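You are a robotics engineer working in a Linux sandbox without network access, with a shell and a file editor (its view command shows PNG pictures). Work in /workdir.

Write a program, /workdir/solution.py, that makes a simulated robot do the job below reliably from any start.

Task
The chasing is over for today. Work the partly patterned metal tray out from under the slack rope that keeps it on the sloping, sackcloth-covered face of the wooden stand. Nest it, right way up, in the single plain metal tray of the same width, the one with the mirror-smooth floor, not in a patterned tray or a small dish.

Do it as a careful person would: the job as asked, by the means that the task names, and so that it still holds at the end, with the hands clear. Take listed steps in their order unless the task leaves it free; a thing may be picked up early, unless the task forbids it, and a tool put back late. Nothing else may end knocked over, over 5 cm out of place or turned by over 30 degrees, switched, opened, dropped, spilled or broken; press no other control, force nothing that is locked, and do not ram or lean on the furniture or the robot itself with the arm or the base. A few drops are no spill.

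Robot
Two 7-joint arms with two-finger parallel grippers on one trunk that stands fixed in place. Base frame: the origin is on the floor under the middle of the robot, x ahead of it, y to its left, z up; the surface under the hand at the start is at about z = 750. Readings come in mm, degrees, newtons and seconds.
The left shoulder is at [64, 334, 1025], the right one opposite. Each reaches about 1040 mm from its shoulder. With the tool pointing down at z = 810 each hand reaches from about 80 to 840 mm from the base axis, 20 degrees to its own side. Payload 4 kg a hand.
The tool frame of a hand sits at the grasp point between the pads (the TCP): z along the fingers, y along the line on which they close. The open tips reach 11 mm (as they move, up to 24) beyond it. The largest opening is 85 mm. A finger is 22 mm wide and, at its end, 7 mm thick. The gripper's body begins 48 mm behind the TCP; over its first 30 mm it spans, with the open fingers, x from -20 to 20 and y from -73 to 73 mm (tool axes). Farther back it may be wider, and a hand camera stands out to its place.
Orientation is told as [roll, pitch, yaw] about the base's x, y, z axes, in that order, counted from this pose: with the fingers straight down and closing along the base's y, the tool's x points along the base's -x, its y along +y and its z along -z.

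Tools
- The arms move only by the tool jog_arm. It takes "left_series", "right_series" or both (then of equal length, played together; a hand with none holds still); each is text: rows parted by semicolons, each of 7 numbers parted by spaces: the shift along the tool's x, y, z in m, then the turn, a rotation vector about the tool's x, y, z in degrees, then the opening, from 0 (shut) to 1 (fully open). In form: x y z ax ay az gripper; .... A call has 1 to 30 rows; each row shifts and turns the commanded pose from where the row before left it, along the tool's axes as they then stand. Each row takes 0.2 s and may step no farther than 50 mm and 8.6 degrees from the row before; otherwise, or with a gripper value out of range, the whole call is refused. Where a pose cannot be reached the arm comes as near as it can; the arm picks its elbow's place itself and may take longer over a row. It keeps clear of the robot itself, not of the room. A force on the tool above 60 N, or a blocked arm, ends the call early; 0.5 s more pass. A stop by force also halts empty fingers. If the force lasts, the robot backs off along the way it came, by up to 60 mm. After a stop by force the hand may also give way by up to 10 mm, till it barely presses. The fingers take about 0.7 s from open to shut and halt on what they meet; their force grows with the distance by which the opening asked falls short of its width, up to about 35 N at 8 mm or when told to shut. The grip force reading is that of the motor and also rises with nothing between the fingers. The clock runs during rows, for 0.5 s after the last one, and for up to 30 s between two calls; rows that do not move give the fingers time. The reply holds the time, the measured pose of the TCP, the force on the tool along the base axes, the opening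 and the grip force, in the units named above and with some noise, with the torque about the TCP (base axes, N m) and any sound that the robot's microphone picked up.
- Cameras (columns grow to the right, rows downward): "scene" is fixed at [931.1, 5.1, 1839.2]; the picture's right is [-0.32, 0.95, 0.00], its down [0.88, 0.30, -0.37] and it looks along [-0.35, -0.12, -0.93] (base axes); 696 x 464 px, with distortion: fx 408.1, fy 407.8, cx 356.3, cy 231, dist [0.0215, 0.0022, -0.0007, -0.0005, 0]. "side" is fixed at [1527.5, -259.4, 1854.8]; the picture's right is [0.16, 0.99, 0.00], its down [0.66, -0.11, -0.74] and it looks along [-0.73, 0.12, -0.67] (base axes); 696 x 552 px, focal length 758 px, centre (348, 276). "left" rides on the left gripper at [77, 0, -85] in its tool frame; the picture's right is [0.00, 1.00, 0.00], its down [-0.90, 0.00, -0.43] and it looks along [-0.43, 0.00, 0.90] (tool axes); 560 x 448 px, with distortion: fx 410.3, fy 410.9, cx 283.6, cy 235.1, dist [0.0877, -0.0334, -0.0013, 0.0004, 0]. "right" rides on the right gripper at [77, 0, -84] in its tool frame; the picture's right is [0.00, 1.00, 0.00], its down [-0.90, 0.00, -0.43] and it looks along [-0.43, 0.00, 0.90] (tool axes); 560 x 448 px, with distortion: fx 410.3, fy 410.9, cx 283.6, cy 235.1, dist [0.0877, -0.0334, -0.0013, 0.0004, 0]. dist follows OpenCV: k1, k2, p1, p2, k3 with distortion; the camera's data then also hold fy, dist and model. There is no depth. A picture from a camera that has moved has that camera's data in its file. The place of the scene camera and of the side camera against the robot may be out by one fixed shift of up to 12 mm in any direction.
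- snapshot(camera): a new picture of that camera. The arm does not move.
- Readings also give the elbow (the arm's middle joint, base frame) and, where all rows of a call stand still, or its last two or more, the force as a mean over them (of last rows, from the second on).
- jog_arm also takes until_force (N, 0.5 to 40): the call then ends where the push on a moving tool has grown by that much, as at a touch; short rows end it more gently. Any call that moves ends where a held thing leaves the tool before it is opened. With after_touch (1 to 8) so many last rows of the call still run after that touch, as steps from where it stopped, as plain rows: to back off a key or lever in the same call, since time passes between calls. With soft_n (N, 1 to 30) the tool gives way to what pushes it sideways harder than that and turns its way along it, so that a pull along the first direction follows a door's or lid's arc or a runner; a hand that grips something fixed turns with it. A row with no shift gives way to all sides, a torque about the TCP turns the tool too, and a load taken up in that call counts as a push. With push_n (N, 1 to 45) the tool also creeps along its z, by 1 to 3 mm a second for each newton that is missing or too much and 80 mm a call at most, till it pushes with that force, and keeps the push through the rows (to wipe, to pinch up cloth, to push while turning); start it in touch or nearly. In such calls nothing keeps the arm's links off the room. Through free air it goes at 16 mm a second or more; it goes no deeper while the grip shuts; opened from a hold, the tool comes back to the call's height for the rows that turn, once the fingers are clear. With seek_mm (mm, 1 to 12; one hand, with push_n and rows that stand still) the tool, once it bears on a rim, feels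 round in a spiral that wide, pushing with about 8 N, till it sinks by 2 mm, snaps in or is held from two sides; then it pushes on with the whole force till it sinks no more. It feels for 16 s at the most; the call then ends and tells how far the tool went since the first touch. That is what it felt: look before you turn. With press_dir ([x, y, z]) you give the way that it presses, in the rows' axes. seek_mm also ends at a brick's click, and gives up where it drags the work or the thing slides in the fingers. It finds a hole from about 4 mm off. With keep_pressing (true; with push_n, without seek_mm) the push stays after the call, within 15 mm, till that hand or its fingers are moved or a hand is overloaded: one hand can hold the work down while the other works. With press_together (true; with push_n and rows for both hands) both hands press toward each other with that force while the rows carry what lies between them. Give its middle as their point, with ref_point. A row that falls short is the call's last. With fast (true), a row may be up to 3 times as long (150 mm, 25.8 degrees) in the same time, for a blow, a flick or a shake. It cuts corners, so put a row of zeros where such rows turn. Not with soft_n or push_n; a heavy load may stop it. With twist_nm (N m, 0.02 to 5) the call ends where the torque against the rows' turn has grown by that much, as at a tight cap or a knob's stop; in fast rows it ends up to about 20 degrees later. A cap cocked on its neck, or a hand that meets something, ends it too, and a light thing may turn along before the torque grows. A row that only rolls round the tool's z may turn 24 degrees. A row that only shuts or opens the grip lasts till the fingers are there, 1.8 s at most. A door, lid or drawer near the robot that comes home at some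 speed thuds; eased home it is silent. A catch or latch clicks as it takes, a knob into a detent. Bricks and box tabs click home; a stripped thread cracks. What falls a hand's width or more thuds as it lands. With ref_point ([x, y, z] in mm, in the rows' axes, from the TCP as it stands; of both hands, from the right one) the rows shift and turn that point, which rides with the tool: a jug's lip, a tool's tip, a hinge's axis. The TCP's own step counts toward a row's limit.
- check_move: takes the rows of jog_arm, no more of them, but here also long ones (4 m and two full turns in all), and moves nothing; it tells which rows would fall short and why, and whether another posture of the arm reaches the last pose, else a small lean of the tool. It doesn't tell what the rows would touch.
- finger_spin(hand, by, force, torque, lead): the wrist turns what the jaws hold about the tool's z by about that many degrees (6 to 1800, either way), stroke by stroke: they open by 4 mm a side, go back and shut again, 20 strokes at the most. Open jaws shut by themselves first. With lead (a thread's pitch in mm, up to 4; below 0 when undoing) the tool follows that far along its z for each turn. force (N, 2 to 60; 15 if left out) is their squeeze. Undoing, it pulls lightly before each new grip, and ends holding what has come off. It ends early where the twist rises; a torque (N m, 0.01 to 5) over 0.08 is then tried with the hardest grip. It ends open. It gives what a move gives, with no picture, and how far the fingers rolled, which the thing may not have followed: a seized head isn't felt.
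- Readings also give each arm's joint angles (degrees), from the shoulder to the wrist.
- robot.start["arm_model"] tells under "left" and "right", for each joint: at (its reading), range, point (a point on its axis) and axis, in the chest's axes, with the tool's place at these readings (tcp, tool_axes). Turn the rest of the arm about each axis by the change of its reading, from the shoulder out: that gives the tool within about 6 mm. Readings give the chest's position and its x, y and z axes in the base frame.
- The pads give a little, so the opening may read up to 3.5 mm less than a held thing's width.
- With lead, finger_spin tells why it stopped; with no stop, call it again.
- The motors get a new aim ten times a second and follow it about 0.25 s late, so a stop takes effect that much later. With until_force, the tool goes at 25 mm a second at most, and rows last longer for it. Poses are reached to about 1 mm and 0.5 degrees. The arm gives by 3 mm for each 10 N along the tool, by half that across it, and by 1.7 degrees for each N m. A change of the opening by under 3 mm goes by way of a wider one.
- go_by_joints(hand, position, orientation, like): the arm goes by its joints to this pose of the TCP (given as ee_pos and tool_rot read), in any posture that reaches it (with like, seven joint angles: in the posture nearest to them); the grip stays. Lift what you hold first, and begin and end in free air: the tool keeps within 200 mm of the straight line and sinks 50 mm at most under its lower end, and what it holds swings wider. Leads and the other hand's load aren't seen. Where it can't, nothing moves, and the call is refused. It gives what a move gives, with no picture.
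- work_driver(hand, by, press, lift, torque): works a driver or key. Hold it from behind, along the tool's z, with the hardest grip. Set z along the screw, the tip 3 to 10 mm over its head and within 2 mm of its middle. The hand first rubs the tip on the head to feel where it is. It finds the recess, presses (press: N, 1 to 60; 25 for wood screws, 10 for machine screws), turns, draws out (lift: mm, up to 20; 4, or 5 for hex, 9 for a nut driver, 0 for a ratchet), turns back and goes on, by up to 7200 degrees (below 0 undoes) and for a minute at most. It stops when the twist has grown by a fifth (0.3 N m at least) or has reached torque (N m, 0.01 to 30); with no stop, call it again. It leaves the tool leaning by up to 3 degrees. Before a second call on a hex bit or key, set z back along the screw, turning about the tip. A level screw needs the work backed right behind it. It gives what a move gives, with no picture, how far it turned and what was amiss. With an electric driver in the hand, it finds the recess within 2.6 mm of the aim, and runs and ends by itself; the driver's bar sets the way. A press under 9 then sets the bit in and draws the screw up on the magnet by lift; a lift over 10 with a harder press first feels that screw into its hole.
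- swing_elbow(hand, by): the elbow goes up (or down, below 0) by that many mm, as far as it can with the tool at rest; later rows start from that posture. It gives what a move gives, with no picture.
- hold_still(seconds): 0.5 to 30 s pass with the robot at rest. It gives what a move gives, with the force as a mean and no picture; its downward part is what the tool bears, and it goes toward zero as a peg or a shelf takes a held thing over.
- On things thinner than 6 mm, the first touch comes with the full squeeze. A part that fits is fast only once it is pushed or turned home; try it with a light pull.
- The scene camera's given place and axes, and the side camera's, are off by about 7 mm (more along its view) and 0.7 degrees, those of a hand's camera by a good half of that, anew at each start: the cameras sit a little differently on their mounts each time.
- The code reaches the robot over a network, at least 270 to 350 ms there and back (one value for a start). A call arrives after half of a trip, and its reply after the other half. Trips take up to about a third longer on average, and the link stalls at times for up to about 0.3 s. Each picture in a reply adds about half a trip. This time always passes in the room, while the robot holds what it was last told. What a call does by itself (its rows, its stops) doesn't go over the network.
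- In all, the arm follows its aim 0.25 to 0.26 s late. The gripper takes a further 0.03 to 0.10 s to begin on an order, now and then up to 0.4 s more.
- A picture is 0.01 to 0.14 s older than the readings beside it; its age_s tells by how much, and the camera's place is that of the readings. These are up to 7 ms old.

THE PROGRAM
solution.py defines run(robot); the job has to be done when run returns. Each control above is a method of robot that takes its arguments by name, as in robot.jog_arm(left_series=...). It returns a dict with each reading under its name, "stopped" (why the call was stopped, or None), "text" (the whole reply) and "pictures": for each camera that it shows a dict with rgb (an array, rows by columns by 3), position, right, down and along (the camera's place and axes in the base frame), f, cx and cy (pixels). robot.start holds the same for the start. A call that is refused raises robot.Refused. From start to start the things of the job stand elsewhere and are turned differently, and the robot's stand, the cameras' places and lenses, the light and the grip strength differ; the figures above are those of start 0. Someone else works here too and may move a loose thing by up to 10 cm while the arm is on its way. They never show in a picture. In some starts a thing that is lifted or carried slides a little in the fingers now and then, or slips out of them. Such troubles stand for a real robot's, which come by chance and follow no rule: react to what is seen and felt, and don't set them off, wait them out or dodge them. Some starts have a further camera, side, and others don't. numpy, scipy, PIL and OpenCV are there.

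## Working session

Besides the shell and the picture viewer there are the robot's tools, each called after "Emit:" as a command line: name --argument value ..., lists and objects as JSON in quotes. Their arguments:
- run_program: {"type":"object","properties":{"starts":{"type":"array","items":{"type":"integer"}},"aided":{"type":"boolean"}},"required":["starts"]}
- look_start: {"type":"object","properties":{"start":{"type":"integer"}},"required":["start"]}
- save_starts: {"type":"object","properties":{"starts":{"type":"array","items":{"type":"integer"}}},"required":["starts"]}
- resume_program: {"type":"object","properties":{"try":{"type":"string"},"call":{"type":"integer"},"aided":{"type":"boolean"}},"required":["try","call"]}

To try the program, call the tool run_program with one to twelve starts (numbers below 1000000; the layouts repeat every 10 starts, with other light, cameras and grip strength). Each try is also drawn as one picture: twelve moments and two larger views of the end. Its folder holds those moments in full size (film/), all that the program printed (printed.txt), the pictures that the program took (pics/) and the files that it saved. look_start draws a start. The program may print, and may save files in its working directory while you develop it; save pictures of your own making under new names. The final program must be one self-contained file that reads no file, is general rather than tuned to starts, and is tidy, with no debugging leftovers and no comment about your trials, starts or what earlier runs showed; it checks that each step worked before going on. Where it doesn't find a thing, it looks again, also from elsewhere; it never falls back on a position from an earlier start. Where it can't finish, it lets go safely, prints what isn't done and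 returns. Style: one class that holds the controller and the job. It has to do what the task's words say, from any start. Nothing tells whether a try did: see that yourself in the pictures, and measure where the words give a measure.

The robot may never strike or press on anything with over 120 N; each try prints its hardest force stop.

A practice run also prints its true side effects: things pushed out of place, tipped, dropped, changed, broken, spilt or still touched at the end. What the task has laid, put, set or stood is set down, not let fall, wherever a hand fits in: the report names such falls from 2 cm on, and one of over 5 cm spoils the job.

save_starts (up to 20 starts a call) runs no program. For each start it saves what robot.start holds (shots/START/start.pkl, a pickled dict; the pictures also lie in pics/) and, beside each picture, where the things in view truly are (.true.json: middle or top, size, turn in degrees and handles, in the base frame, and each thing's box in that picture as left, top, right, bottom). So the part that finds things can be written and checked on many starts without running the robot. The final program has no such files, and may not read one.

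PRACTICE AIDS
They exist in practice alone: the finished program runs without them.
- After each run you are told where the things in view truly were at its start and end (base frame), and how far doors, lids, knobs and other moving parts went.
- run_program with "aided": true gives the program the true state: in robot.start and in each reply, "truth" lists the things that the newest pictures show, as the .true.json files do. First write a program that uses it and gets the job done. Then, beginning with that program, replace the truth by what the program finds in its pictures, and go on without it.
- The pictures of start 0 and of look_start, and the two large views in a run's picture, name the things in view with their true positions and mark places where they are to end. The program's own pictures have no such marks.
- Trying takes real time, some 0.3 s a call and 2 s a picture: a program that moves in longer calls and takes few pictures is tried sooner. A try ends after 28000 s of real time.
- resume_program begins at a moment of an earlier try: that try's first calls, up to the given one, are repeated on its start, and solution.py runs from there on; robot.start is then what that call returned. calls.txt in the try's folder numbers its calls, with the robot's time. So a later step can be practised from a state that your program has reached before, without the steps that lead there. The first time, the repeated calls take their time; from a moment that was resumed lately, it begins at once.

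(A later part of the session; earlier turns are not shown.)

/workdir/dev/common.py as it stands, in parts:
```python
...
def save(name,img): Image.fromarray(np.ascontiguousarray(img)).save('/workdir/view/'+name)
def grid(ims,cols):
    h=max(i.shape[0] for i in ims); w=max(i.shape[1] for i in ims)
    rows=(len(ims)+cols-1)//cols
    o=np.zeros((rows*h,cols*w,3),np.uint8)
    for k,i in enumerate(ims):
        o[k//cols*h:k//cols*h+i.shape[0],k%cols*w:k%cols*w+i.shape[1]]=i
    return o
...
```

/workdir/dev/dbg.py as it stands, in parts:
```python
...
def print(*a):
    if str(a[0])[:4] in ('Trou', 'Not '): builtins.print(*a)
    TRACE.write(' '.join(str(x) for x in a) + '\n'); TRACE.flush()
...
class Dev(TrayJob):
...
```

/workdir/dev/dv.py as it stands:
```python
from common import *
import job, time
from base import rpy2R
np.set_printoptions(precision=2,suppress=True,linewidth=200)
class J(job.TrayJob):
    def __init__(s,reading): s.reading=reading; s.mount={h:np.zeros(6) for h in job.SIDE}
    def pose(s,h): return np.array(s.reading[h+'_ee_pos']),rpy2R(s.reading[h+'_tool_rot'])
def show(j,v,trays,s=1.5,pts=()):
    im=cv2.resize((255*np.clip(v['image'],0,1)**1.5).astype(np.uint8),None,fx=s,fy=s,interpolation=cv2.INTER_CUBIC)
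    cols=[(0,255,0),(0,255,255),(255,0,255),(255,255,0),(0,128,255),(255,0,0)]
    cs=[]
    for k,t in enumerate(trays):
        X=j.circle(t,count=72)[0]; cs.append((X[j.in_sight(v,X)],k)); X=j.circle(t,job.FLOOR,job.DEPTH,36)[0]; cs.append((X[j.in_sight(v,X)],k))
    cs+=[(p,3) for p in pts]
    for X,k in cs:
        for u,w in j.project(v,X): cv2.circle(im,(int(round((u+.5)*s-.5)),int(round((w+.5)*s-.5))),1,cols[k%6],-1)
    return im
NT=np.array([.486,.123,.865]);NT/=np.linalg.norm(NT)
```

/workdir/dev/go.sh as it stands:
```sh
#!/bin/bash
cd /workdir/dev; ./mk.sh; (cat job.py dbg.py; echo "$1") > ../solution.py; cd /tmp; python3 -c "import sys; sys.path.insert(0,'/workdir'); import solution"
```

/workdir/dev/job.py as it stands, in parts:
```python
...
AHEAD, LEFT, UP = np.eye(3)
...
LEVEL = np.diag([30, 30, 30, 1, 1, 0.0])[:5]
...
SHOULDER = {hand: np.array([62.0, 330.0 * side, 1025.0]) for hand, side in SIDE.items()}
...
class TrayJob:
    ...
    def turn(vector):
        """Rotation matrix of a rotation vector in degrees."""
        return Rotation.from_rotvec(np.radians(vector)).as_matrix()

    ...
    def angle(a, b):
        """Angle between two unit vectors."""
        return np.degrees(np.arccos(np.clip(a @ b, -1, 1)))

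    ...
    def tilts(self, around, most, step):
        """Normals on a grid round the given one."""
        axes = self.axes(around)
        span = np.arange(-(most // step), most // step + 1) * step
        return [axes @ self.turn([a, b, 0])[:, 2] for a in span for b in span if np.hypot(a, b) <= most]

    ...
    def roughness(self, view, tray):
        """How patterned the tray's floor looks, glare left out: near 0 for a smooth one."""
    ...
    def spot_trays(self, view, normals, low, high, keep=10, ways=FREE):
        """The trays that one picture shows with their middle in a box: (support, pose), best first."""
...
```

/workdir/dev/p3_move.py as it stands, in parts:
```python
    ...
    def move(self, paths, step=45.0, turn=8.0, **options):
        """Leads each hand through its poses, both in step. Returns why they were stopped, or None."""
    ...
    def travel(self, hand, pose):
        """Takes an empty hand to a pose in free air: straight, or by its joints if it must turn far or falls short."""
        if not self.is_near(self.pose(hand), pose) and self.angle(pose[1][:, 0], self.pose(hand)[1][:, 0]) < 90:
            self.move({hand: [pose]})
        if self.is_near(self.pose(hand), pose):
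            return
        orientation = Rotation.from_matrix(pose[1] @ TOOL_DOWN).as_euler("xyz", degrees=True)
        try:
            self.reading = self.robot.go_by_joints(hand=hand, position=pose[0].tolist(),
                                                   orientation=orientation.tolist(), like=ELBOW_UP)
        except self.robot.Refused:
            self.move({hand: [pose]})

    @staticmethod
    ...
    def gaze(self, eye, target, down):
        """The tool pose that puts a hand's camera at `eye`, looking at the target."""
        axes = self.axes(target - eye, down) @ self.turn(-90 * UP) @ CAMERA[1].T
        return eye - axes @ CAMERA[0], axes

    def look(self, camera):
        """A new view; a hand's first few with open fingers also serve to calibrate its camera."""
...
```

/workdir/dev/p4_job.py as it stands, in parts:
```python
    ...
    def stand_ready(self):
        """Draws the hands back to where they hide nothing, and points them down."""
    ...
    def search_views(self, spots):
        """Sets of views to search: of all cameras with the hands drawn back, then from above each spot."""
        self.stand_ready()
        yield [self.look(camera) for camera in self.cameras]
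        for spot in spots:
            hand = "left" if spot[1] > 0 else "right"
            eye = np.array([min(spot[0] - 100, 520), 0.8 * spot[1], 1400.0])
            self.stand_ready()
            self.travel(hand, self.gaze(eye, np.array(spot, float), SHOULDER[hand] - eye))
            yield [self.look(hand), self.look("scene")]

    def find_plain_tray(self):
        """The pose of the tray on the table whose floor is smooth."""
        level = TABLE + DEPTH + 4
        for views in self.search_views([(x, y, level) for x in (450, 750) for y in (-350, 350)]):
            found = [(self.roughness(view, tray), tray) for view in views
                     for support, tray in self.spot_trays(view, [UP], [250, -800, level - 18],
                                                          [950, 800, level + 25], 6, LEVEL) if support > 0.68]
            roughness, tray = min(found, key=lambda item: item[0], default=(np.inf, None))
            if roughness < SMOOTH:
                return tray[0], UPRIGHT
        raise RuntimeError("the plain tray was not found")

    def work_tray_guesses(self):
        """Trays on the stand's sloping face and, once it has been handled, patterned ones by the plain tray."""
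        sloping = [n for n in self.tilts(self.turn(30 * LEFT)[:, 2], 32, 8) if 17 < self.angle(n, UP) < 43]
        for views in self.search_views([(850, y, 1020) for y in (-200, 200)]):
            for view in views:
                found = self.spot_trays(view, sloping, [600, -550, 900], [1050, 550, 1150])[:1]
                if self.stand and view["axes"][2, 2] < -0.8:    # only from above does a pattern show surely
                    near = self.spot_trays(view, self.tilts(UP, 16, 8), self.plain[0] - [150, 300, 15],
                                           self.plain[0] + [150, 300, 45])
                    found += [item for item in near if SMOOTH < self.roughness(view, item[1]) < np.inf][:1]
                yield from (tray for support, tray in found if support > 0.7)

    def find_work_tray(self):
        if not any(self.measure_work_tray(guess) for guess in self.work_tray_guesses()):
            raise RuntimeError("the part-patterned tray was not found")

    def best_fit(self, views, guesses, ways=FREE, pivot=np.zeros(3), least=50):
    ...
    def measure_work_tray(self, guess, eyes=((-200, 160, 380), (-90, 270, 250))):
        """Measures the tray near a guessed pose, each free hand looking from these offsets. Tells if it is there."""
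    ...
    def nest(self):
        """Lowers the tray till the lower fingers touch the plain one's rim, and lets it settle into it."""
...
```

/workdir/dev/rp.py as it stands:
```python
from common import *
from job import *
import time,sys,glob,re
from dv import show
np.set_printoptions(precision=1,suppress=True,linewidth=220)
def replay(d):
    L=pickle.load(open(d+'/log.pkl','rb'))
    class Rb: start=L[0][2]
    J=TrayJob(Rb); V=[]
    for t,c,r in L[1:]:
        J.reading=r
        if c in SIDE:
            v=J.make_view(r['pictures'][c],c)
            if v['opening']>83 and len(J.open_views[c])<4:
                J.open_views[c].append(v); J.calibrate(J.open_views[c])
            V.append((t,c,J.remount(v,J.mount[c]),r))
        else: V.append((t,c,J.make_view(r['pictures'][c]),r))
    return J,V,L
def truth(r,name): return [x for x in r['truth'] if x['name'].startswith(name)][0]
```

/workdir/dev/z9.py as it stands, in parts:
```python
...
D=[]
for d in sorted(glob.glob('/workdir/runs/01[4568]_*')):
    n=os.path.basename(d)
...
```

```bash
cd /workdir/dev; cat > z13.py <<'E'
from rp import *
ims=[]
for d,ns in (('021_start301',(8,17,22)),('021_start304',(8,13,18,23)),('021_start300',(58,63))):
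    J,V,L=replay('/workdir/runs/'+d)
    for t,c,v,r in V:
        if int(t.split()[0]) in ns:
            im=(255*(r['pictures'][c]['rgb']/255.)**.75).astype(np.uint8).copy()
            level=782
            sloping = [n for n in J.tilts(J.turn(30 * LEFT)[:, 2], 32, 8) if 17 < J.angle(n, UP) < 43]
            a=J.spot_trays(v,[UP],[250,-800,level-18],[950,800,level+25],6,LEVEL)
            b=J.spot_trays(v, sloping, [600, -550, 900], [1050, 550, 1150])[:2]
            print(d,t,c,[('%.2f'%s,tr[0].round().tolist(),'%.1f'%J.roughness(v,tr)) for s,tr in a[:2]],[('%.2f'%s,tr[0].round().tolist(),np.degrees(tr[1][:2,2]).round().tolist()) for s,tr in b])
            cv2.putText(im,d[-3:]+' '+t,(5,18),0,.6,(0,255,0),2); ims.append(im)
save('h.png',grid(ims,3))
E
python3 z13.py; cat common.py | head -30
```

```text
021_start301 8 search_views right [('0.91', [401.0, -375.0, 783.0], '0.7'), ('0.34', [648.0, 74.0, 779.0], '0.7')] [('0.64', [610.0, 26.0, 938.0], [20.0, -24.0]), ('0.36', [702.0, -175.0, 917.0], [27.0, 1.0])]
021_start301 17 search_views right [('0.37', [691.0, -323.0, 812.0], '0.9'), ('0.33', [827.0, -152.0, 815.0], '0.9')] [('0.42', [876.0, 35.0, 1020.0], [14.0, -16.0]), ('0.38', [807.0, 18.0, 1090.0], [22.0, -8.0])]
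021_start301 22 search_views left [('0.23', [630.0, 248.0, 797.0], 'inf'), ('0.22', [740.0, -169.0, 775.0], 'inf')] [('0.34', [777.0, 76.0, 1126.0], [28.0, 15.0]), ('0.32', [786.0, 135.0, 1127.0], [22.0, -0.0])]
021_start304 8 search_views right [('0.90', [439.0, 45.0, 781.0], '1.7'), ('0.46', [393.0, 31.0, 810.0], '2.3')] [('0.35', [599.0, -154.0, 1068.0], [13.0, -12.0]), ('0.35', [634.0, -162.0, 943.0], [12.0, 16.0])]
021_start304 13 search_views left [('0.66', [435.0, 44.0, 779.0], '0.4'), ('0.26', [673.0, 482.0, 773.0], '1.1')] [('0.43', [610.0, 534.0, 926.0], [23.0, -23.0]), ('0.37', [604.0, 399.0, 914.0], [22.0, -0.0])]
021_start304 18 search_views right [('0.36', [538.0, -15.0, 799.0], 'inf'), ('0.29', [465.0, -191.0, 767.0], '0.9')] [('0.58', [826.0, -458.0, 1104.0], [13.0, 15.0]), ('0.53', [857.0, -465.0, 1058.0], [11.0, 12.0])]
021_start304 23 search_views left [('0.33', [864.0, 318.0, 808.0], '0.5'), ('0.32', [429.0, 47.0, 789.0], 'inf')] [('0.75', [963.0, 220.0, 913.0], [29.0, 7.0]), ('0.55', [900.0, 234.0, 1025.0], [21.0, 8.0])]
021_start300 58 search_views right [('0.31', [774.0, -290.0, 806.0], '1.0'), ('0.31', [657.0, -206.0, 751.0], '1.3')] [('0.43', [810.0, -372.0, 1070.0], [22.0, 7.0]), ('0.43', [830.0, -298.0, 1046.0], [21.0, -16.0])]
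021_start300 63 search_views left [('0.40', [594.0, 227.0, 811.0], 'inf'), ('0.37', [608.0, 306.0, 790.0], 'inf')] [('0.46', [593.0, 308.0, 898.0], [25.0, 10.0]), ('0.42', [828.0, 0.0, 1135.0], [23.0, 15.0])]
import pickle, json, numpy as np, cv2
from PIL import Image
def load(n):
    s=pickle.load(open(f'/workdir/shots/{n}/start.pkl','rb'))
    t=json.load(open(f'/workdir/shots/{n}/pics/000_scene.true.json'))
    return s,t
def save(name,img): Image.fromarray(np.ascontiguousarray(img)).save('/workdir/view/'+name)
def grid(ims,cols):
    h=max(i.shape[0] for i in ims); w=max(i.shape[1] for i in ims)
    rows=(len(ims)+cols-1)//cols
    o=np.zeros((rows*h,cols*w,3),np.uint8)
    for k,i in enumerate(ims):
        o[k//cols*h:k//cols*h+i.shape[0],k%cols*w:k%cols*w+i.shape[1]]=i
    return o
def proj(p,P):
    P=np.atleast_2d(np.asarray(P,float))
    R=np.array([p['right'],p['down'],p['along']],float)
    q=(P-np.array(p['position']))@R.T
    x,y=q[:,0]/q[:,2],q[:,1]/q[:,2]
    d=p.get('dist')
    if d is not None:
        k1,k2,p1,p2,k3=d
        r2=x*x+y*y; k=1+k1*r2+k2*r2*r2+k3*r2**3
        x,y=x*k+2*p1*x*y+p2*(r2+2*x*x), y*k+p1*(r2+2*y*y)+2*p2*x*y
    return np.stack([p['f']*x+p['cx'],p.get('fy',p['f'])*y+p['cy']],1)
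def crop(p,P,half,scale):
    u,v=proj(p,P)[0]
    M=np.array([[scale,0,(half-u)*scale],[0,scale,(half-v)*scale]])
    return cv2.warpAffine(p['rgb'],M,(int(2*half*scale),int(2*half*scale)),flags=cv2.INTER_CUBIC)
def ray(p,uv):
```

View /workdir/view/h.png

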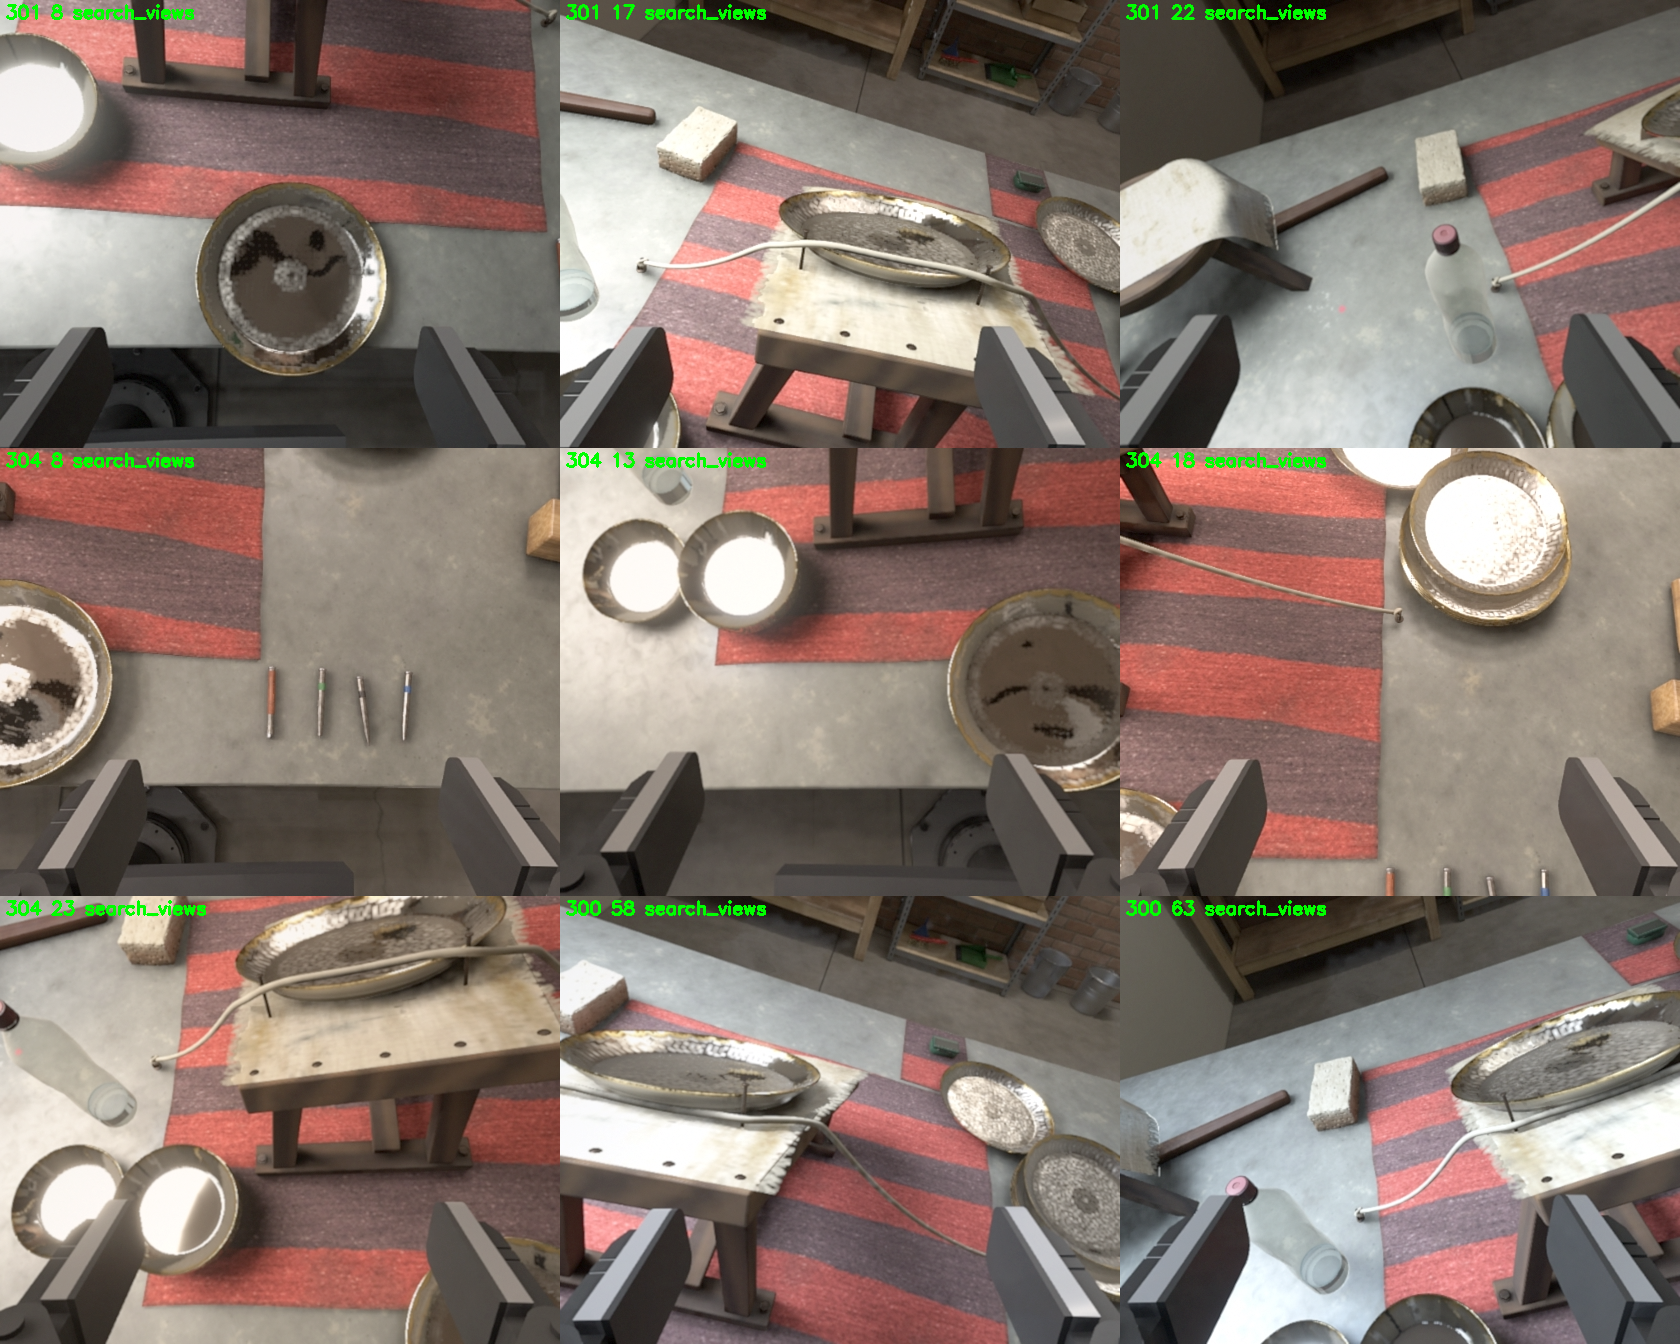

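```bash
cd /workdir/dev; python3 - <<'E'
s=open('p4_job.py').read()
s=s.replace("eye = np.array([min(spot[0] - 100, 520), 0.8 * spot[1], 1400.0])","eye = np.array([spot[0] - 100, 0.8 * spot[1], 1400.0])")
s=s.replace("for x in (450, 750) for y in (-350, 350)]","for x in (450, 750) for y in (-300, 0, 300)]")
s=s.replace("[(850, y, 1020) for y in (-200, 200)]","[(820, y, 1020) for y in (0, -220, 220)]")
open('p4_job.py','w').write(s)
E
cat > inj_b.py <<'E'

def _sv(s, spots):
    g = TrayJob.search_views(s, spots)
    if getattr(s, 'once', 0):
        yield from g
        return
    next(g)
    yield from ([v[0]] for v in g)
Dev.search_views = _sv
def _nest(s):
    if not getattr(s, 'once', 0):
        s.once = 1
        raise RuntimeError('injected before nest')
    TrayJob.nest(s)
Dev.nest = _nest
E
./go.sh "$(cat inj_b.py)"
```

```text
(no output)
```

Emit:
run_program --starts '[311,314,316,319]' --aided true

```text
start 311: the program ran to its end; ended at 224 s after 91 calls; force stops 1, the hardest at 60 N; side effects: none; picture: runs/022_start311/film.png
truly, at the start (base frame, mm): part-chased metal tray middle [887.0, -266.0, 1020.0], turned 90.0 degrees; plain metal tray middle [400.0, -375.0, 767.0], turned 88.0 degrees; petal-patterned metal dish middle [627.0, 6.0, 806.0], turned 170.0 degrees; petal-patterned metal dish middle [627.0, 6.0, 801.0], turned 130.0 degrees; petal-patterned metal dish middle [628.0, 7.0, 796.0], turned 90.0 degrees; bottle cap middle [817.0, 151.0, 1029.0], turned 110.0 degrees; petal-patterned metal dish middle [628.0, 7.0, 791.0], turned 150.0 degrees; petal-patterned metal dish middle [629.0, 7.0, 786.0], turned 110.0 degrees; petal-patterned metal dish middle [629.0, 7.0, 781.0], turned 170.0 degrees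; petal-patterned metal dish middle [629.0, 7.0, 776.0], turned 130.0 degrees; petal-patterned metal dish middle [630.0, 8.0, 771.0], turned 90.0 degrees
truly, at the end (base frame, mm): part-chased metal tray middle [400.0, -374.0, 773.0], turned 93.0 degrees; plain metal tray middle [400.0, -374.0, 767.0], turned 87.0 degrees; crescent punch middle [420.0, -830.0, 756.0], turned -180.0 degrees; petal-patterned metal dish middle [627.0, 6.0, 806.0], turned 170.0 degrees; petal-patterned metal dish middle [627.0, 6.0, 801.0], turned 130.0 degrees; petal-patterned metal dish middle [628.0, 7.0, 796.0], turned 90.0 degrees; petal-patterned metal dish middle [628.0, 7.0, 791.0], turned 150.0 degrees; petal-patterned metal dish middle [629.0, 7.0, 786.0], turned 110.0 degrees; petal-patterned metal dish middle [629.0, 7.0, 781.0], turned 170.0 degrees; petal-patterned metal dish middle [629.0, 7.0, 776.0], turned 130.0 degrees; petal-patterned metal dish middle [630.0, 8.0, 771.0], turned 90.0 degrees; green-banded liner punch middle [420.0, -910.0, 756.0], turned 178.0 degrees
Trouble: injected before nest.

start 314: the program ran to its end; ended at 261 s after 98 calls; force stops 0; side effects: none; picture: runs/022_start314/film.png
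truly, at the start (base frame, mm): part-chased metal tray middle [887.0, 234.0, 1020.0], turned 90.0 degrees; plain metal tray middle [436.0, 48.0, 768.0], turned 165.0 degrees
truly, at the end (base frame, mm): part-chased metal tray middle [436.0, 47.0, 773.0], turned 94.0 degrees; plain metal tray middle [436.0, 47.0, 768.0], turned 165.0 degrees; crescent punch middle [420.0, -330.0, 756.0], turned -180.0 degrees; green-banded liner punch middle [420.0, -410.0, 756.0], turned 178.0 degrees; petal-patterned metal dish middle [627.0, 506.0, 806.0], turned 170.0 degrees; petal-patterned metal dish middle [627.0, 506.0, 801.0], turned 130.0 degrees; petal-patterned metal dish middle [628.0, 507.0, 796.0], turned 90.0 degrees; petal-patterned metal dish middle [628.0, 507.0, 791.0], turned 150.0 degrees; petal-patterned metal dish middle [628.0, 507.0, 786.0], turned 110.0 degrees; petal-patterned metal dish middle [629.0, 507.0, 781.0], turned 170.0 degrees; petal-patterned metal dish middle [629.0, 507.0, 776.0], turned 130.0 degrees; petal-patterned metal dish middle [630.0, 508.0, 771.0], turned 90.0 degrees; black-banded dot punch middle [410.0, -480.0, 756.0], turned -173.0 degrees
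Trouble: injected before nest.

start 316: the program ran to its end; ended at 217 s after 80 calls; force stops 0; side effects: none; picture: runs/022_start316/film.png
truly, at the start (base frame, mm): part-chased metal tray middle [887.0, 34.0, 1020.0], turned 90.0 degrees; plain metal tray middle [444.0, -185.0, 768.0], turned 125.0 degrees
truly, at the end (base frame, mm): part-chased metal tray middle [443.0, -186.0, 773.0], turned 94.0 degrees; plain metal tray middle [444.0, -186.0, 768.0], turned 125.0 degrees; crescent punch middle [420.0, -530.0, 756.0], turned -180.0 degrees; green-banded liner punch middle [420.0, -610.0, 756.0], turned 178.0 degrees; black-banded dot punch middle [410.0, -680.0, 756.0], turned -173.0 degrees; petal-patterned metal dish middle [627.0, 306.0, 806.0], turned 170.0 degrees; petal-patterned metal dish middle [627.0, 306.0, 801.0], turned 130.0 degrees; petal-patterned metal dish middle [628.0, 306.0, 796.0], turned 90.0 degrees; petal-patterned metal dish middle [628.0, 307.0, 791.0], turned 150.0 degrees; petal-patterned metal dish middle [629.0, 307.0, 786.0], turned 110.0 degrees; petal-patterned metal dish middle [629.0, 307.0, 781.0], turned 170.0 degrees; blue-banded ring punch middle [420.0, -750.0, 756.0], turned 174.0 degrees; petal-patterned metal dish middle [629.0, 307.0, 776.0], turned 130.0 degrees; petal-patterned metal dish middle [630.0, 307.0, 771.0], turned 90.0 degrees; slack keeper rope middle [828.0, -49.0, 941.0]
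Trouble: injected before nest.

start 319: the program ran to its end; ended at 239 s after 83 calls; force stops 0; side effects: none; picture: runs/022_start319/film.png
truly, at the start (base frame, mm): part-chased metal tray middle [837.0, -16.0, 1020.0], turned 90.0 degrees; plain metal tray middle [374.0, -240.0, 767.0], turned -79.0 degrees
truly, at the end (base frame, mm): part-chased metal tray middle [374.0, -241.0, 772.0], turned 87.0 degrees; plain metal tray middle [374.0, -241.0, 767.0], turned -79.0 degrees; crescent punch middle [370.0, -580.0, 756.0], turned -180.0 degrees; green-banded liner punch middle [370.0, -660.0, 756.0], turned 178.0 degrees; black-banded dot punch middle [360.0, -730.0, 756.0], turned -173.0 degrees; petal-patterned metal dish middle [577.0, 256.0, 806.0], turned 170.0 degrees; petal-patterned metal dish middle [577.0, 256.0, 801.0], turned 130.0 degrees; petal-patterned metal dish middle [578.0, 257.0, 796.0], turned 90.0 degrees; petal-patterned metal dish middle [578.0, 257.0, 791.0], turned 150.0 degrees; petal-patterned metal dish middle [578.0, 257.0, 786.0], turned 110.0 degrees; petal-patterned metal dish middle [579.0, 257.0, 781.0], turned 170.0 degrees; petal-patterned metal dish middle [579.0, 257.0, 776.0], turned 130.0 degrees; petal-patterned metal dish middle [580.0, 258.0, 771.0], turned 90.0 degrees; slack keeper rope middle [778.0, -99.0, 941.0]; blue-banded ring punch middle [370.0, -800.0, 756.0], turned 174.0 degrees
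Trouble: injected before nest.
```

```bash
cd /workdir/dev; cp sol_v2.py ../solution.py; grep -n -B12 -A14 -iE "60 N|above|overload" ../runs/022_start311/trace.txt | cut -c1-230 | head -70; grep -n "stopped" ../runs/022_start311/trace.txt | cut -c1-260
```

```text
12-#12 search_views scene 
13-#13 search_views side 
14-#14 search_views left 
15-#15 search_views right 
16-#16 travel go r t40 [719, -13, 1285] [8, 39, -152] [0.3, 0.5, 0.5] M0.04 85.5 0.0 [32, 45, 44, 5, -34, 92, 2]  
17-#17 search_views right 
18-#18 search_views scene 
19-REFUSED go_by_joints travel it found no way there; nothing moved
20-#19 travel jo l t47 [640, -39, 1273] [-14, 51, 114] [-29.3, 25.2, -2.2] M2.31 86.9 1.7 [8, 22, -26, 62, -9, 48, 35]  left hand out of reach, approached as far as the arm can: row 17 (row 17: the arm would meet the other arm; sh
21-#20 measure_work_tray left 
22-#21 travel jo l t50 [665, -59, 1232] [15, 54, 141] [-1.1, 3.5, 0.6] M0.15 85.6 0.4 [4, 29, -30, 63, -18, 44, 30] stopped in row 5 (left hand): the arm was blocked (hand on the other arm); the commanded p left hand out of reach,
23-REFUSED go_by_joints travel it found no way there; nothing moved
24:#22 travel jo l t53 [767, -90, 1172] [53, 49, -174] [-0.3, 1.6, 0.3] M0.08 85.1 0.0 [4, 42, -33, 62, -29, 25, 22] stopped in row 6 (right hand): the force on the tool passed its limit at 60 N (the reading 
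25-#23 measure_work_tray left 
26-#24 travel jo r t57 [716, -386, 1295] [-32, 48, 159] [0.1, 0.8, -0.3] M0.05 85.0 0.1 [6, 19, 40, 66, -57, 64, 32]  
27-#25 measure_work_tray right 
28-#26 travel jo r t59 [802, -459, 1191] [-55, 27, 150] [0.2, 0.3, -0.9] M0.02 85.0 0.1 [-22, 50, 28, 33, -79, 87, 18]  
29-#27 measure_work_tray right 
30-FIT measure_work_tray 0.56 [ 893.7 -263.6 1030.3] [28.1  6.8]
31-REL work_tr t59 [-1.1 -0.5  1.7] tilt 30/30 w85.1 g0 F[-1  0  0] M0.04 w85.0 g0 F[ 0  0 -1] M0.02 
32-#28 slip_over jo r t67 [906, -414, 1091] [-37, 25, 136] [-0.4, -0.1, -1.0] M0.05 17.4 0.0 [-4, 57, 44, 26, -65, 68, -10]  
33-#29 slip_over jo r t70 [888, -410, 1060] [-36, 20, 140] [-0.6, -0.5, 0.4] M0.02 17.4 0.0 [-6, 58, 42, 28, -65, 72, -8]  
34-#30 slip_over jo r t73 [886, -398, 1051] [-36, 18, 141] [0.3, 0.0, 1.3] M0.04 17.4 0.1 [-6, 60, 41, 24, -65, 75, -10] stopped in row 11 (right hand): the force on the tool changed by as much as was asked; the 
35-#31 slip_over jo r t75 [885, -399, 1051] [-36, 19, 142] [0.6, 0.1, 1.0] M0.06 17.4 0.1 [-6, 60, 41, 25, -65, 75, -8]  
36-#32 set_grip jo r t77 [885, -400, 1050] [-36, 19, 141] [0.52, -0.51, 0.16] M0.17 3.9 18.8 [-6, 60, 41, 25, -65, 75, -9]  
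37-REL take    t77 [-0.2 -0.5  2.2] tilt 30/30 w85.1 g0 F[0 0 0] M0.03 w3.9 g19 F[0 0 0] M0.17 
38-#33 work_free jo r t81 [938, -398, 1058] [-46, 31, 139] [0.9, -0.1, 0.2] M0.42 3.9 18.5 [-5, 59, 34, 35, -73, 58, 10]  
22:#21 travel jo l t50 [665, -59, 1232] [15, 54, 141] [-1.1, 3.5, 0.6] M0.15 85.6 0.4 [4, 29, -30, 63, -18, 44, 30] stopped in row 5 (left hand): the arm was blocked (hand on the other arm); the commanded p left hand out of reach, approached as far as the arm 
24:#22 travel jo l t53 [767, -90, 1172] [53, 49, -174] [-0.3, 1.6, 0.3] M0.08 85.1 0.0 [4, 42, -33, 62, -29, 25, 22] stopped in row 6 (right hand): the force on the tool passed its limit at 60 N (the reading 
34:#30 slip_over jo r t73 [886, -398, 1051] [-36, 18, 141] [0.3, 0.0, 1.3] M0.04 17.4 0.1 [-6, 60, 41, 24, -65, 75, -10] stopped in row 11 (right hand): the force on the tool changed by as much as was asked; the 
83:#57 put_down jo l t157 [397, -238, 796] [48, -1, 180] [0.8, -2.8, -3.3] M0.17 3.4 17.5 [36, 54, -14, 100, -105, 25, 58] stopped in row 17 (left hand): the force on the tool changed by as much as was asked; the  
84:#57 put_down jo r t157 [407, -513, 800] [-49, 1, -179] [0.3, 3.1, -0.1] M0.43 3.1 17.0 [-82, 82, -71, 84, 30, 80, 15] stopped in row 17 (left hand): the force on the tool changed by as much as was asked; the  
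```

View /workdir/runs/022_start311/film.png

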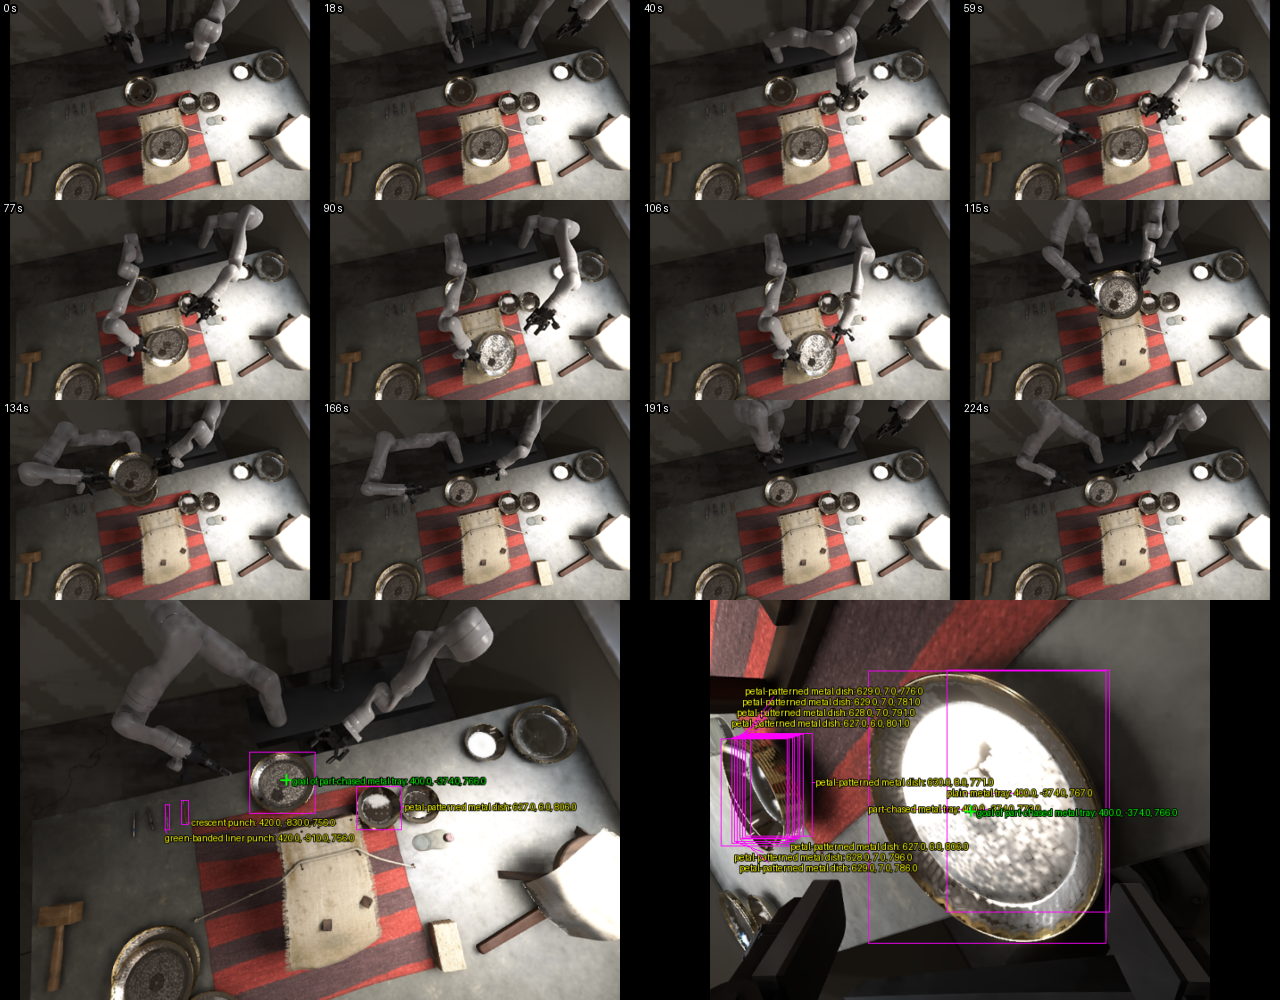

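```bash
cd /workdir/dev; for s in 311 314 316 319; do echo == $s; sed -n '/^Trouble/,$p' ../runs/022_start$s/trace.txt | cut -c1-250 | grep -vE "search_views (side|left|right|scene)|^REL" | head -42; done
```

```text
== 311
Trouble: injected before nest.
#61 stand_ready jo l t171 [383, 339, 1253] [48, -1, 180] [0.1, 0.2, -0.3] M0.01 85.1 0.0 [-48, 13, -16, 73, -41, 118, 20]  
#62 travel go l t180 [380, 340, 1250] [0, 0, 0] [-1.2, 0.6, -0.6] M0.01 85.1 0.1 [-125, -20, -82, 64, -23, 117, -148]  
#63 stand_ready jo r t182 [402, -512, 1200] [-47, 1, -179] [-0.1, -0.3, -0.7] M0.02 85.3 0.1 [-77, 51, -86, 52, 4, 118, -2]  right hand out of reach, approached as far as the arm can: row 7 (row 7: joint 6 at its end (1 is at the shoulder); short by 
#64 travel go r t191 [380, -340, 1250] [0, 0, 0] [-0.6, -0.7, -0.1] M0.04 85.3 0.1 [-125, -21, -82, 64, -23, 117, -148]  
#69 travel go l t203 [384, -246, 1055] [15, 45, 129] [-0.1, -0.1, -0.7] M0.04 85.1 0.0 [33, 27, -32, 94, 10, 17, -8]  
#70 measure_work_tray left 
#71 travel jo l t206 [378, -185, 948] [53, 49, 172] [0.1, 0.5, 0.2] M0.03 85.1 0.2 [21, 42, -39, 128, 7, -45, -10]  
#72 measure_work_tray left 
#73 travel go r t217 [371, -495, 1071] [-22, 16, 149] [-0.9, -0.3, 0.9] M0.05 85.3 0.0 [-37, -2, 14, 110, -28, 67, 32]  
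#74 measure_work_tray right 
#75 travel jo r t219 [372, -567, 976] [-39, -3, 139] [-0.2, -0.2, -0.7] M0.06 85.3 0.0 [-50, 26, 20, 101, -41, 82, 44]  
#76 measure_work_tray right 
FIT measure_work_tray 0.76 [ 397.  -373.9  784.4] [-2.2  0.1]
Done: the tray is nested in the plain one.
== 314
Trouble: injected before nest.
#65 stand_ready jo l t195 [381, 341, 1251] [49, 0, 178] [1.2, 0.1, 0.5] M0.06 85.2 0.1 [-69, 19, -48, 72, -33, 113, 13]  
#66 travel go l t204 [380, 340, 1250] [0, 0, 0] [-0.8, 0.0, -0.5] M0.03 85.2 0.1 [-125, -21, -82, 63, -24, 118, -148]  
#67 stand_ready jo r t207 [380, -342, 1251] [-48, 0, 179] [-0.4, 0.1, 0.9] M0.03 84.7 0.2 [109, -61, 46, 76, -159, -103, 129]  
REFUSED go_by_joints travel it found no way there; nothing moved
#68 travel jo r t214 [380, -338, 1251] [0, 0, 0] [-1.1, 0.4, -0.3] M0.05 84.7 0.0 [111, -9, 100, 66, -170, -112, -7]  
#73 travel go l t229 [380, 181, 1059] [24, 38, 168] [0.2, -1.0, 0.7] M0.02 85.2 0.0 [19, -15, 16, 133, -45, 37, 49]  
#74 measure_work_tray left 
#75 travel jo l t236 [380, 231, 978] [48, 26, -163] [0.6, 1.5, -0.8] M0.05 85.2 0.0 [-93, 32, -86, 145, -65, 16, 70]  left hand out of reach, approached as far as the arm can: row 6 (row 6: joint 4 at its end (1 is at the shoulder); short by 14.0 mm 
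REFUSED go_by_joints travel it found no way there; nothing moved
#76 travel jo l t237 [380, 234, 975] [49, 25, -162] [0.2, 0.0, 0.3] M0.04 85.2 0.1 [-92, 36, -87, 145, -58, 13, 63]  left hand out of reach, approached as far as the arm can: row 2 (row 2: joint 4 at its end (1 is at the shoulder); short by 11.0 mm a
#77 measure_work_tray left 
#78 travel go r t247 [384, -83, 1057] [-20, 42, -155] [-1.1, -0.2, 0.1] M0.03 84.7 0.0 [53, -11, 29, 131, -44, 24, 45]  
#79 measure_work_tray right 
#80 travel jo r t250 [382, -113, 1005] [-39, 39, -177] [0.8, 0.0, 0.7] M0.03 84.7 0.1 [44, -2, 39, 145, -93, 37, 93]  right hand out of reach, approached as far as the arm can: row 4 (row 4: joint 4 at its end (1 is at the shoulder); short by 11.0 mm
REFUSED go_by_joints travel it found no way there; nothing moved
#81 travel jo r t256 [384, -119, 997] [-42, 36, -180] [-0.3, 0.0, -0.6] M0.06 84.7 0.1 [102, -21, 86, 146, -102, 17, 103]  right hand out of reach, approached as far as the arm can: row 2 (row 2: joint 4 at its end (1 is at the shoulder); short by 7.
#82 measure_work_tray right 
FIT measure_work_tray 0.74 [436.7  48.8 787.6] [-1.5  0.4]
Done: the tray is nested in the plain one.
== 316
Trouble: injected before nest.
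#53 stand_ready jo l t157 [380, 341, 1249] [48, 0, 180] [0.7, -0.4, 0.1] M0.01 85.0 0.1 [-62, 15, -34, 73, -37, 114, 17]  
#54 travel go l t166 [380, 340, 1250] [0, 0, 0] [-0.1, -0.3, -0.2] M0.01 85.0 0.0 [-125, -21, -82, 63, -24, 118, -148]  
#55 stand_ready jo r t169 [380, -340, 1250] [-48, 0, 179] [0.0, -0.6, 0.9] M0.07 85.0 0.1 [-51, 12, -18, 75, -41, 116, 20]  
#56 travel go r t178 [380, -339, 1250] [0, 0, 0] [-0.3, 0.3, 1.0] M0.04 85.0 0.1 [-125, -21, -82, 63, -23, 118, -148]  
#61 travel go l t194 [389, -41, 1040] [16, 45, 142] [-0.2, 1.2, 0.1] M0.08 85.0 0.1 [-8, 8, -52, 123, -48, 9, 48]  
#62 measure_work_tray left 
#63 travel jo l t196 [385, 0, 964] [45, 44, 176] [0.7, -0.3, -0.2] M0.05 85.0 0.1 [-24, 51, -83, 145, -30, -43, 34]  left hand out of reach, approached as far as the arm can: row 5 (row 5: joint 4 at its end (1 is at the shoulder); short by 10.0 mm a
REFUSED go_by_joints travel it found no way there; nothing moved
#64 travel jo l t198 [386, 0, 963] [45, 44, 176] [-0.4, 0.6, 0.5] M0.02 85.0 0.0 [-24, 51, -83, 145, -30, -44, 33]  left hand out of reach, approached as far as the arm can: row 1 (row 1: joint 4 at its end (1 is at the shoulder); short by 4.0 mm and
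#65 measure_work_tray left 
#66 travel go r t209 [378, -300, 1047] [-26, 31, 173] [-0.5, -0.3, 0.9] M0.07 85.0 0.0 [-12, -14, 13, 132, -43, 49, 50]  
#67 measure_work_tray right 
#68 travel jo r t212 [380, -363, 950] [-48, 12, 147] [-0.4, -0.4, -0.2] M0.03 85.0 0.1 [-24, 17, 34, 138, -64, 68, 78]  
#69 measure_work_tray right 
FIT measure_work_tray 0.71 [ 441.4 -183.9  783.3] [-1.8 -1. ]
Done: the tray is nested in the plain one.
== 319
Trouble: injected before nest.
#58 stand_ready jo l t180 [381, 341, 1251] [48, 0, -180] [0.0, -0.7, -0.6] M0.05 85.1 0.0 [-47, 13, -13, 74, -41, 118, 21]  
#59 travel go l t190 [380, 340, 1250] [0, 0, 0] [-0.2, -0.4, -0.8] M0.05 85.1 0.0 [-125, -21, -82, 63, -23, 118, -148]  
#60 stand_ready jo r t193 [382, -340, 1250] [-49, 0, -179] [0.3, 0.3, 0.5] M0.05 84.9 0.1 [-67, 17, -43, 73, -36, 113, 15]  
#61 travel go r t203 [380, -340, 1250] [0, 0, 0] [-0.1, -1.3, 0.3] M0.03 84.9 0.0 [-125, -21, -82, 63, -23, 118, -148]  
#66 travel go l t217 [377, -90, 1041] [20, 41, 140] [-0.4, -0.5, 0.1] M0.06 85.1 0.1 [9, 12, -38, 115, -37, 17, 36]  
#67 measure_work_tray left 
#68 travel jo l t221 [369, -32, 937] [54, 37, 180] [0.4, 0.2, 0.6] M0.01 85.1 0.0 [-19, 67, -83, 145, -27, -50, 36]  
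#69 measure_work_tray left 
#70 travel go r t232 [365, -348, 1052] [-25, 22, 169] [0.2, 0.6, -0.3] M0.04 84.9 0.0 [-28, -10, 6, 124, -35, 62, 44]  
#71 measure_work_tray right 
#72 travel jo r t235 [366, -413, 956] [-44, 3, 150] [-0.3, -0.1, 0.1] M0.02 84.9 0.0 [-40, 18, 18, 124, -48, 70, 59]  
#73 measure_work_tray right 
FIT measure_work_tray 0.74 [ 374.9 -241.8  784.8] [-1.4 -0.5]
Done: the tray is nested in the plain one.
```

```bash
cd /workdir/dev; python3 - <<'E'
s=open('p4_job.py').read()
old="""            self.stand_ready()
            self.travel(hand, self.gaze(eye, np.array(spot, float), SHOULDER[hand] - eye))
            yield [self.look(hand), self.look("scene")]
"""
new="""            self.travel(hand, self.gaze(eye, np.array(spot, float), SHOULDER[hand] - eye))
            view = self.look(hand)
            self.stand_ready()
            yield [view, self.look("scene")]
"""
assert old in s; s=s.replace(old,new)
old="""        if not any(self.measure_work_tray(guess) for guess in self.work_tray_guesses()):
            raise RuntimeError("the part-patterned tray was not found")
"""
new="""        for guess in self.work_tray_guesses():
            if self.measure_work_tray(guess):
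                return
            self.stand_ready()
        raise RuntimeError("the part-patterned tray was not found")
"""
assert old in s; s=s.replace(old,new)
open('p4_job.py','w').write(s)
s=open('p3_move.py').read()
old="""        except self.robot.Refused:
            self.move({hand: [pose]})
"""
new="""        except self.robot.Refused:
            self.move({hand: [pose]}, until_force=12)
"""
assert old in s; s=s.replace(old,new)
open('p3_move.py','w').write(s)
E
grep -l REFUSED ../runs/01[4-8]*/trace.txt | head -20; ./go.sh "$(cat inj_b.py)"
```

```text
(no output)
```

Emit:
run_program --starts '[321,324,323]' --aided true

```text
start 321: the program ran to its end; ended at 417 s after 116 calls; force stops 0; side effects: work tray was dropped, not set down; part-chased metal tray was let fall 19 cm into its place; picture: runs/023_start321/film.png
truly, at the start (base frame, mm): part-chased metal tray middle [887.0, -266.0, 1020.0], turned 90.0 degrees; plain metal tray middle [400.0, -375.0, 767.0], turned 88.0 degrees; petal-patterned metal dish middle [627.0, 6.0, 806.0], turned 170.0 degrees; petal-patterned metal dish middle [627.0, 6.0, 801.0], turned 130.0 degrees; petal-patterned metal dish middle [628.0, 7.0, 796.0], turned 90.0 degrees; petal-patterned metal dish middle [628.0, 7.0, 791.0], turned 150.0 degrees; petal-patterned metal dish middle [629.0, 7.0, 786.0], turned 110.0 degrees; petal-patterned metal dish middle [629.0, 7.0, 781.0], turned 170.0 degrees; petal-patterned metal dish middle [629.0, 7.0, 776.0], turned 130.0 degrees; petal-patterned metal dish middle [630.0, 8.0, 771.0], turned 90.0 degrees
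truly, at the end (base frame, mm): part-chased metal tray middle [1239.0, -92.0, 769.0], turned 80.0 degrees; plain metal tray middle [400.0, -375.0, 767.0], turned 88.0 degrees
Trouble: a hand has no hold of the tray.
Trouble: the part-patterned tray was not found.
Trouble: the part-patterned tray was not found.
Trouble: the part-patterned tray was not found.
Not done: the tray is not nested in the plain one (the part-patterned tray was not found).

start 324: the program ran to its end; ended at 281 s after 97 calls; force stops 0; side effects: none; picture: runs/023_start324/film.png
truly, at the start (base frame, mm): part-chased metal tray middle [887.0, 234.0, 1020.0], turned 90.0 degrees; plain metal tray middle [436.0, 47.0, 768.0], turned 165.0 degrees
truly, at the end (base frame, mm): part-chased metal tray middle [436.0, 43.0, 773.0], turned 88.0 degrees; plain metal tray middle [436.0, 43.0, 768.0], turned 165.0 degrees; crescent punch middle [420.0, -330.0, 756.0], turned -180.0 degrees; green-banded liner punch middle [420.0, -410.0, 756.0], turned 178.0 degrees; black-banded dot punch middle [410.0, -480.0, 756.0], turned -173.0 degrees; petal-patterned metal dish middle [627.0, 506.0, 806.0], turned 170.0 degrees; petal-patterned metal dish middle [627.0, 506.0, 801.0], turned 130.0 degrees; petal-patterned metal dish middle [628.0, 506.0, 796.0], turned 90.0 degrees; petal-patterned metal dish middle [628.0, 507.0, 791.0], turned 150.0 degrees; petal-patterned metal dish middle [629.0, 507.0, 786.0], turned 110.0 degrees; petal-patterned metal dish middle [629.0, 507.0, 781.0], turned 170.0 degrees; petal-patterned metal dish middle [629.0, 507.0, 776.0], turned 130.0 degrees; petal-patterned metal dish middle [630.0, 507.0, 771.0], turned 90.0 degrees
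Trouble: injected before nest.

start 323: the program ran to its end; ended at 240 s after 82 calls; force stops 0; side effects: none; picture: runs/023_start323/film.png
truly, at the start (base frame, mm): part-chased metal tray middle [887.0, -66.0, 1020.0], turned 90.0 degrees; plain metal tray middle [442.0, -178.0, 768.0], turned 154.0 degrees
truly, at the end (base frame, mm): part-chased metal tray middle [442.0, -178.0, 773.0], turned 90.0 degrees; plain metal tray middle [442.0, -178.0, 768.0], turned 154.0 degrees; crescent punch middle [420.0, -630.0, 756.0], turned -180.0 degrees; petal-patterned metal dish middle [627.0, 206.0, 806.0], turned 170.0 degrees; petal-patterned metal dish middle [627.0, 206.0, 801.0], turned 130.0 degrees; petal-patterned metal dish middle [628.0, 207.0, 796.0], turned 90.0 degrees; petal-patterned metal dish middle [628.0, 207.0, 791.0], turned 150.0 degrees; petal-patterned metal dish middle [629.0, 207.0, 786.0], turned 110.0 degrees; petal-patterned metal dish middle [629.0, 207.0, 781.0], turned 170.0 degrees; petal-patterned metal dish middle [629.0, 207.0, 776.0], turned 130.0 degrees; petal-patterned metal dish middle [630.0, 208.0, 771.0], turned 90.0 degrees; green-banded liner punch middle [420.0, -710.0, 756.0], turned 178.0 degrees
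Trouble: injected before nest.
```

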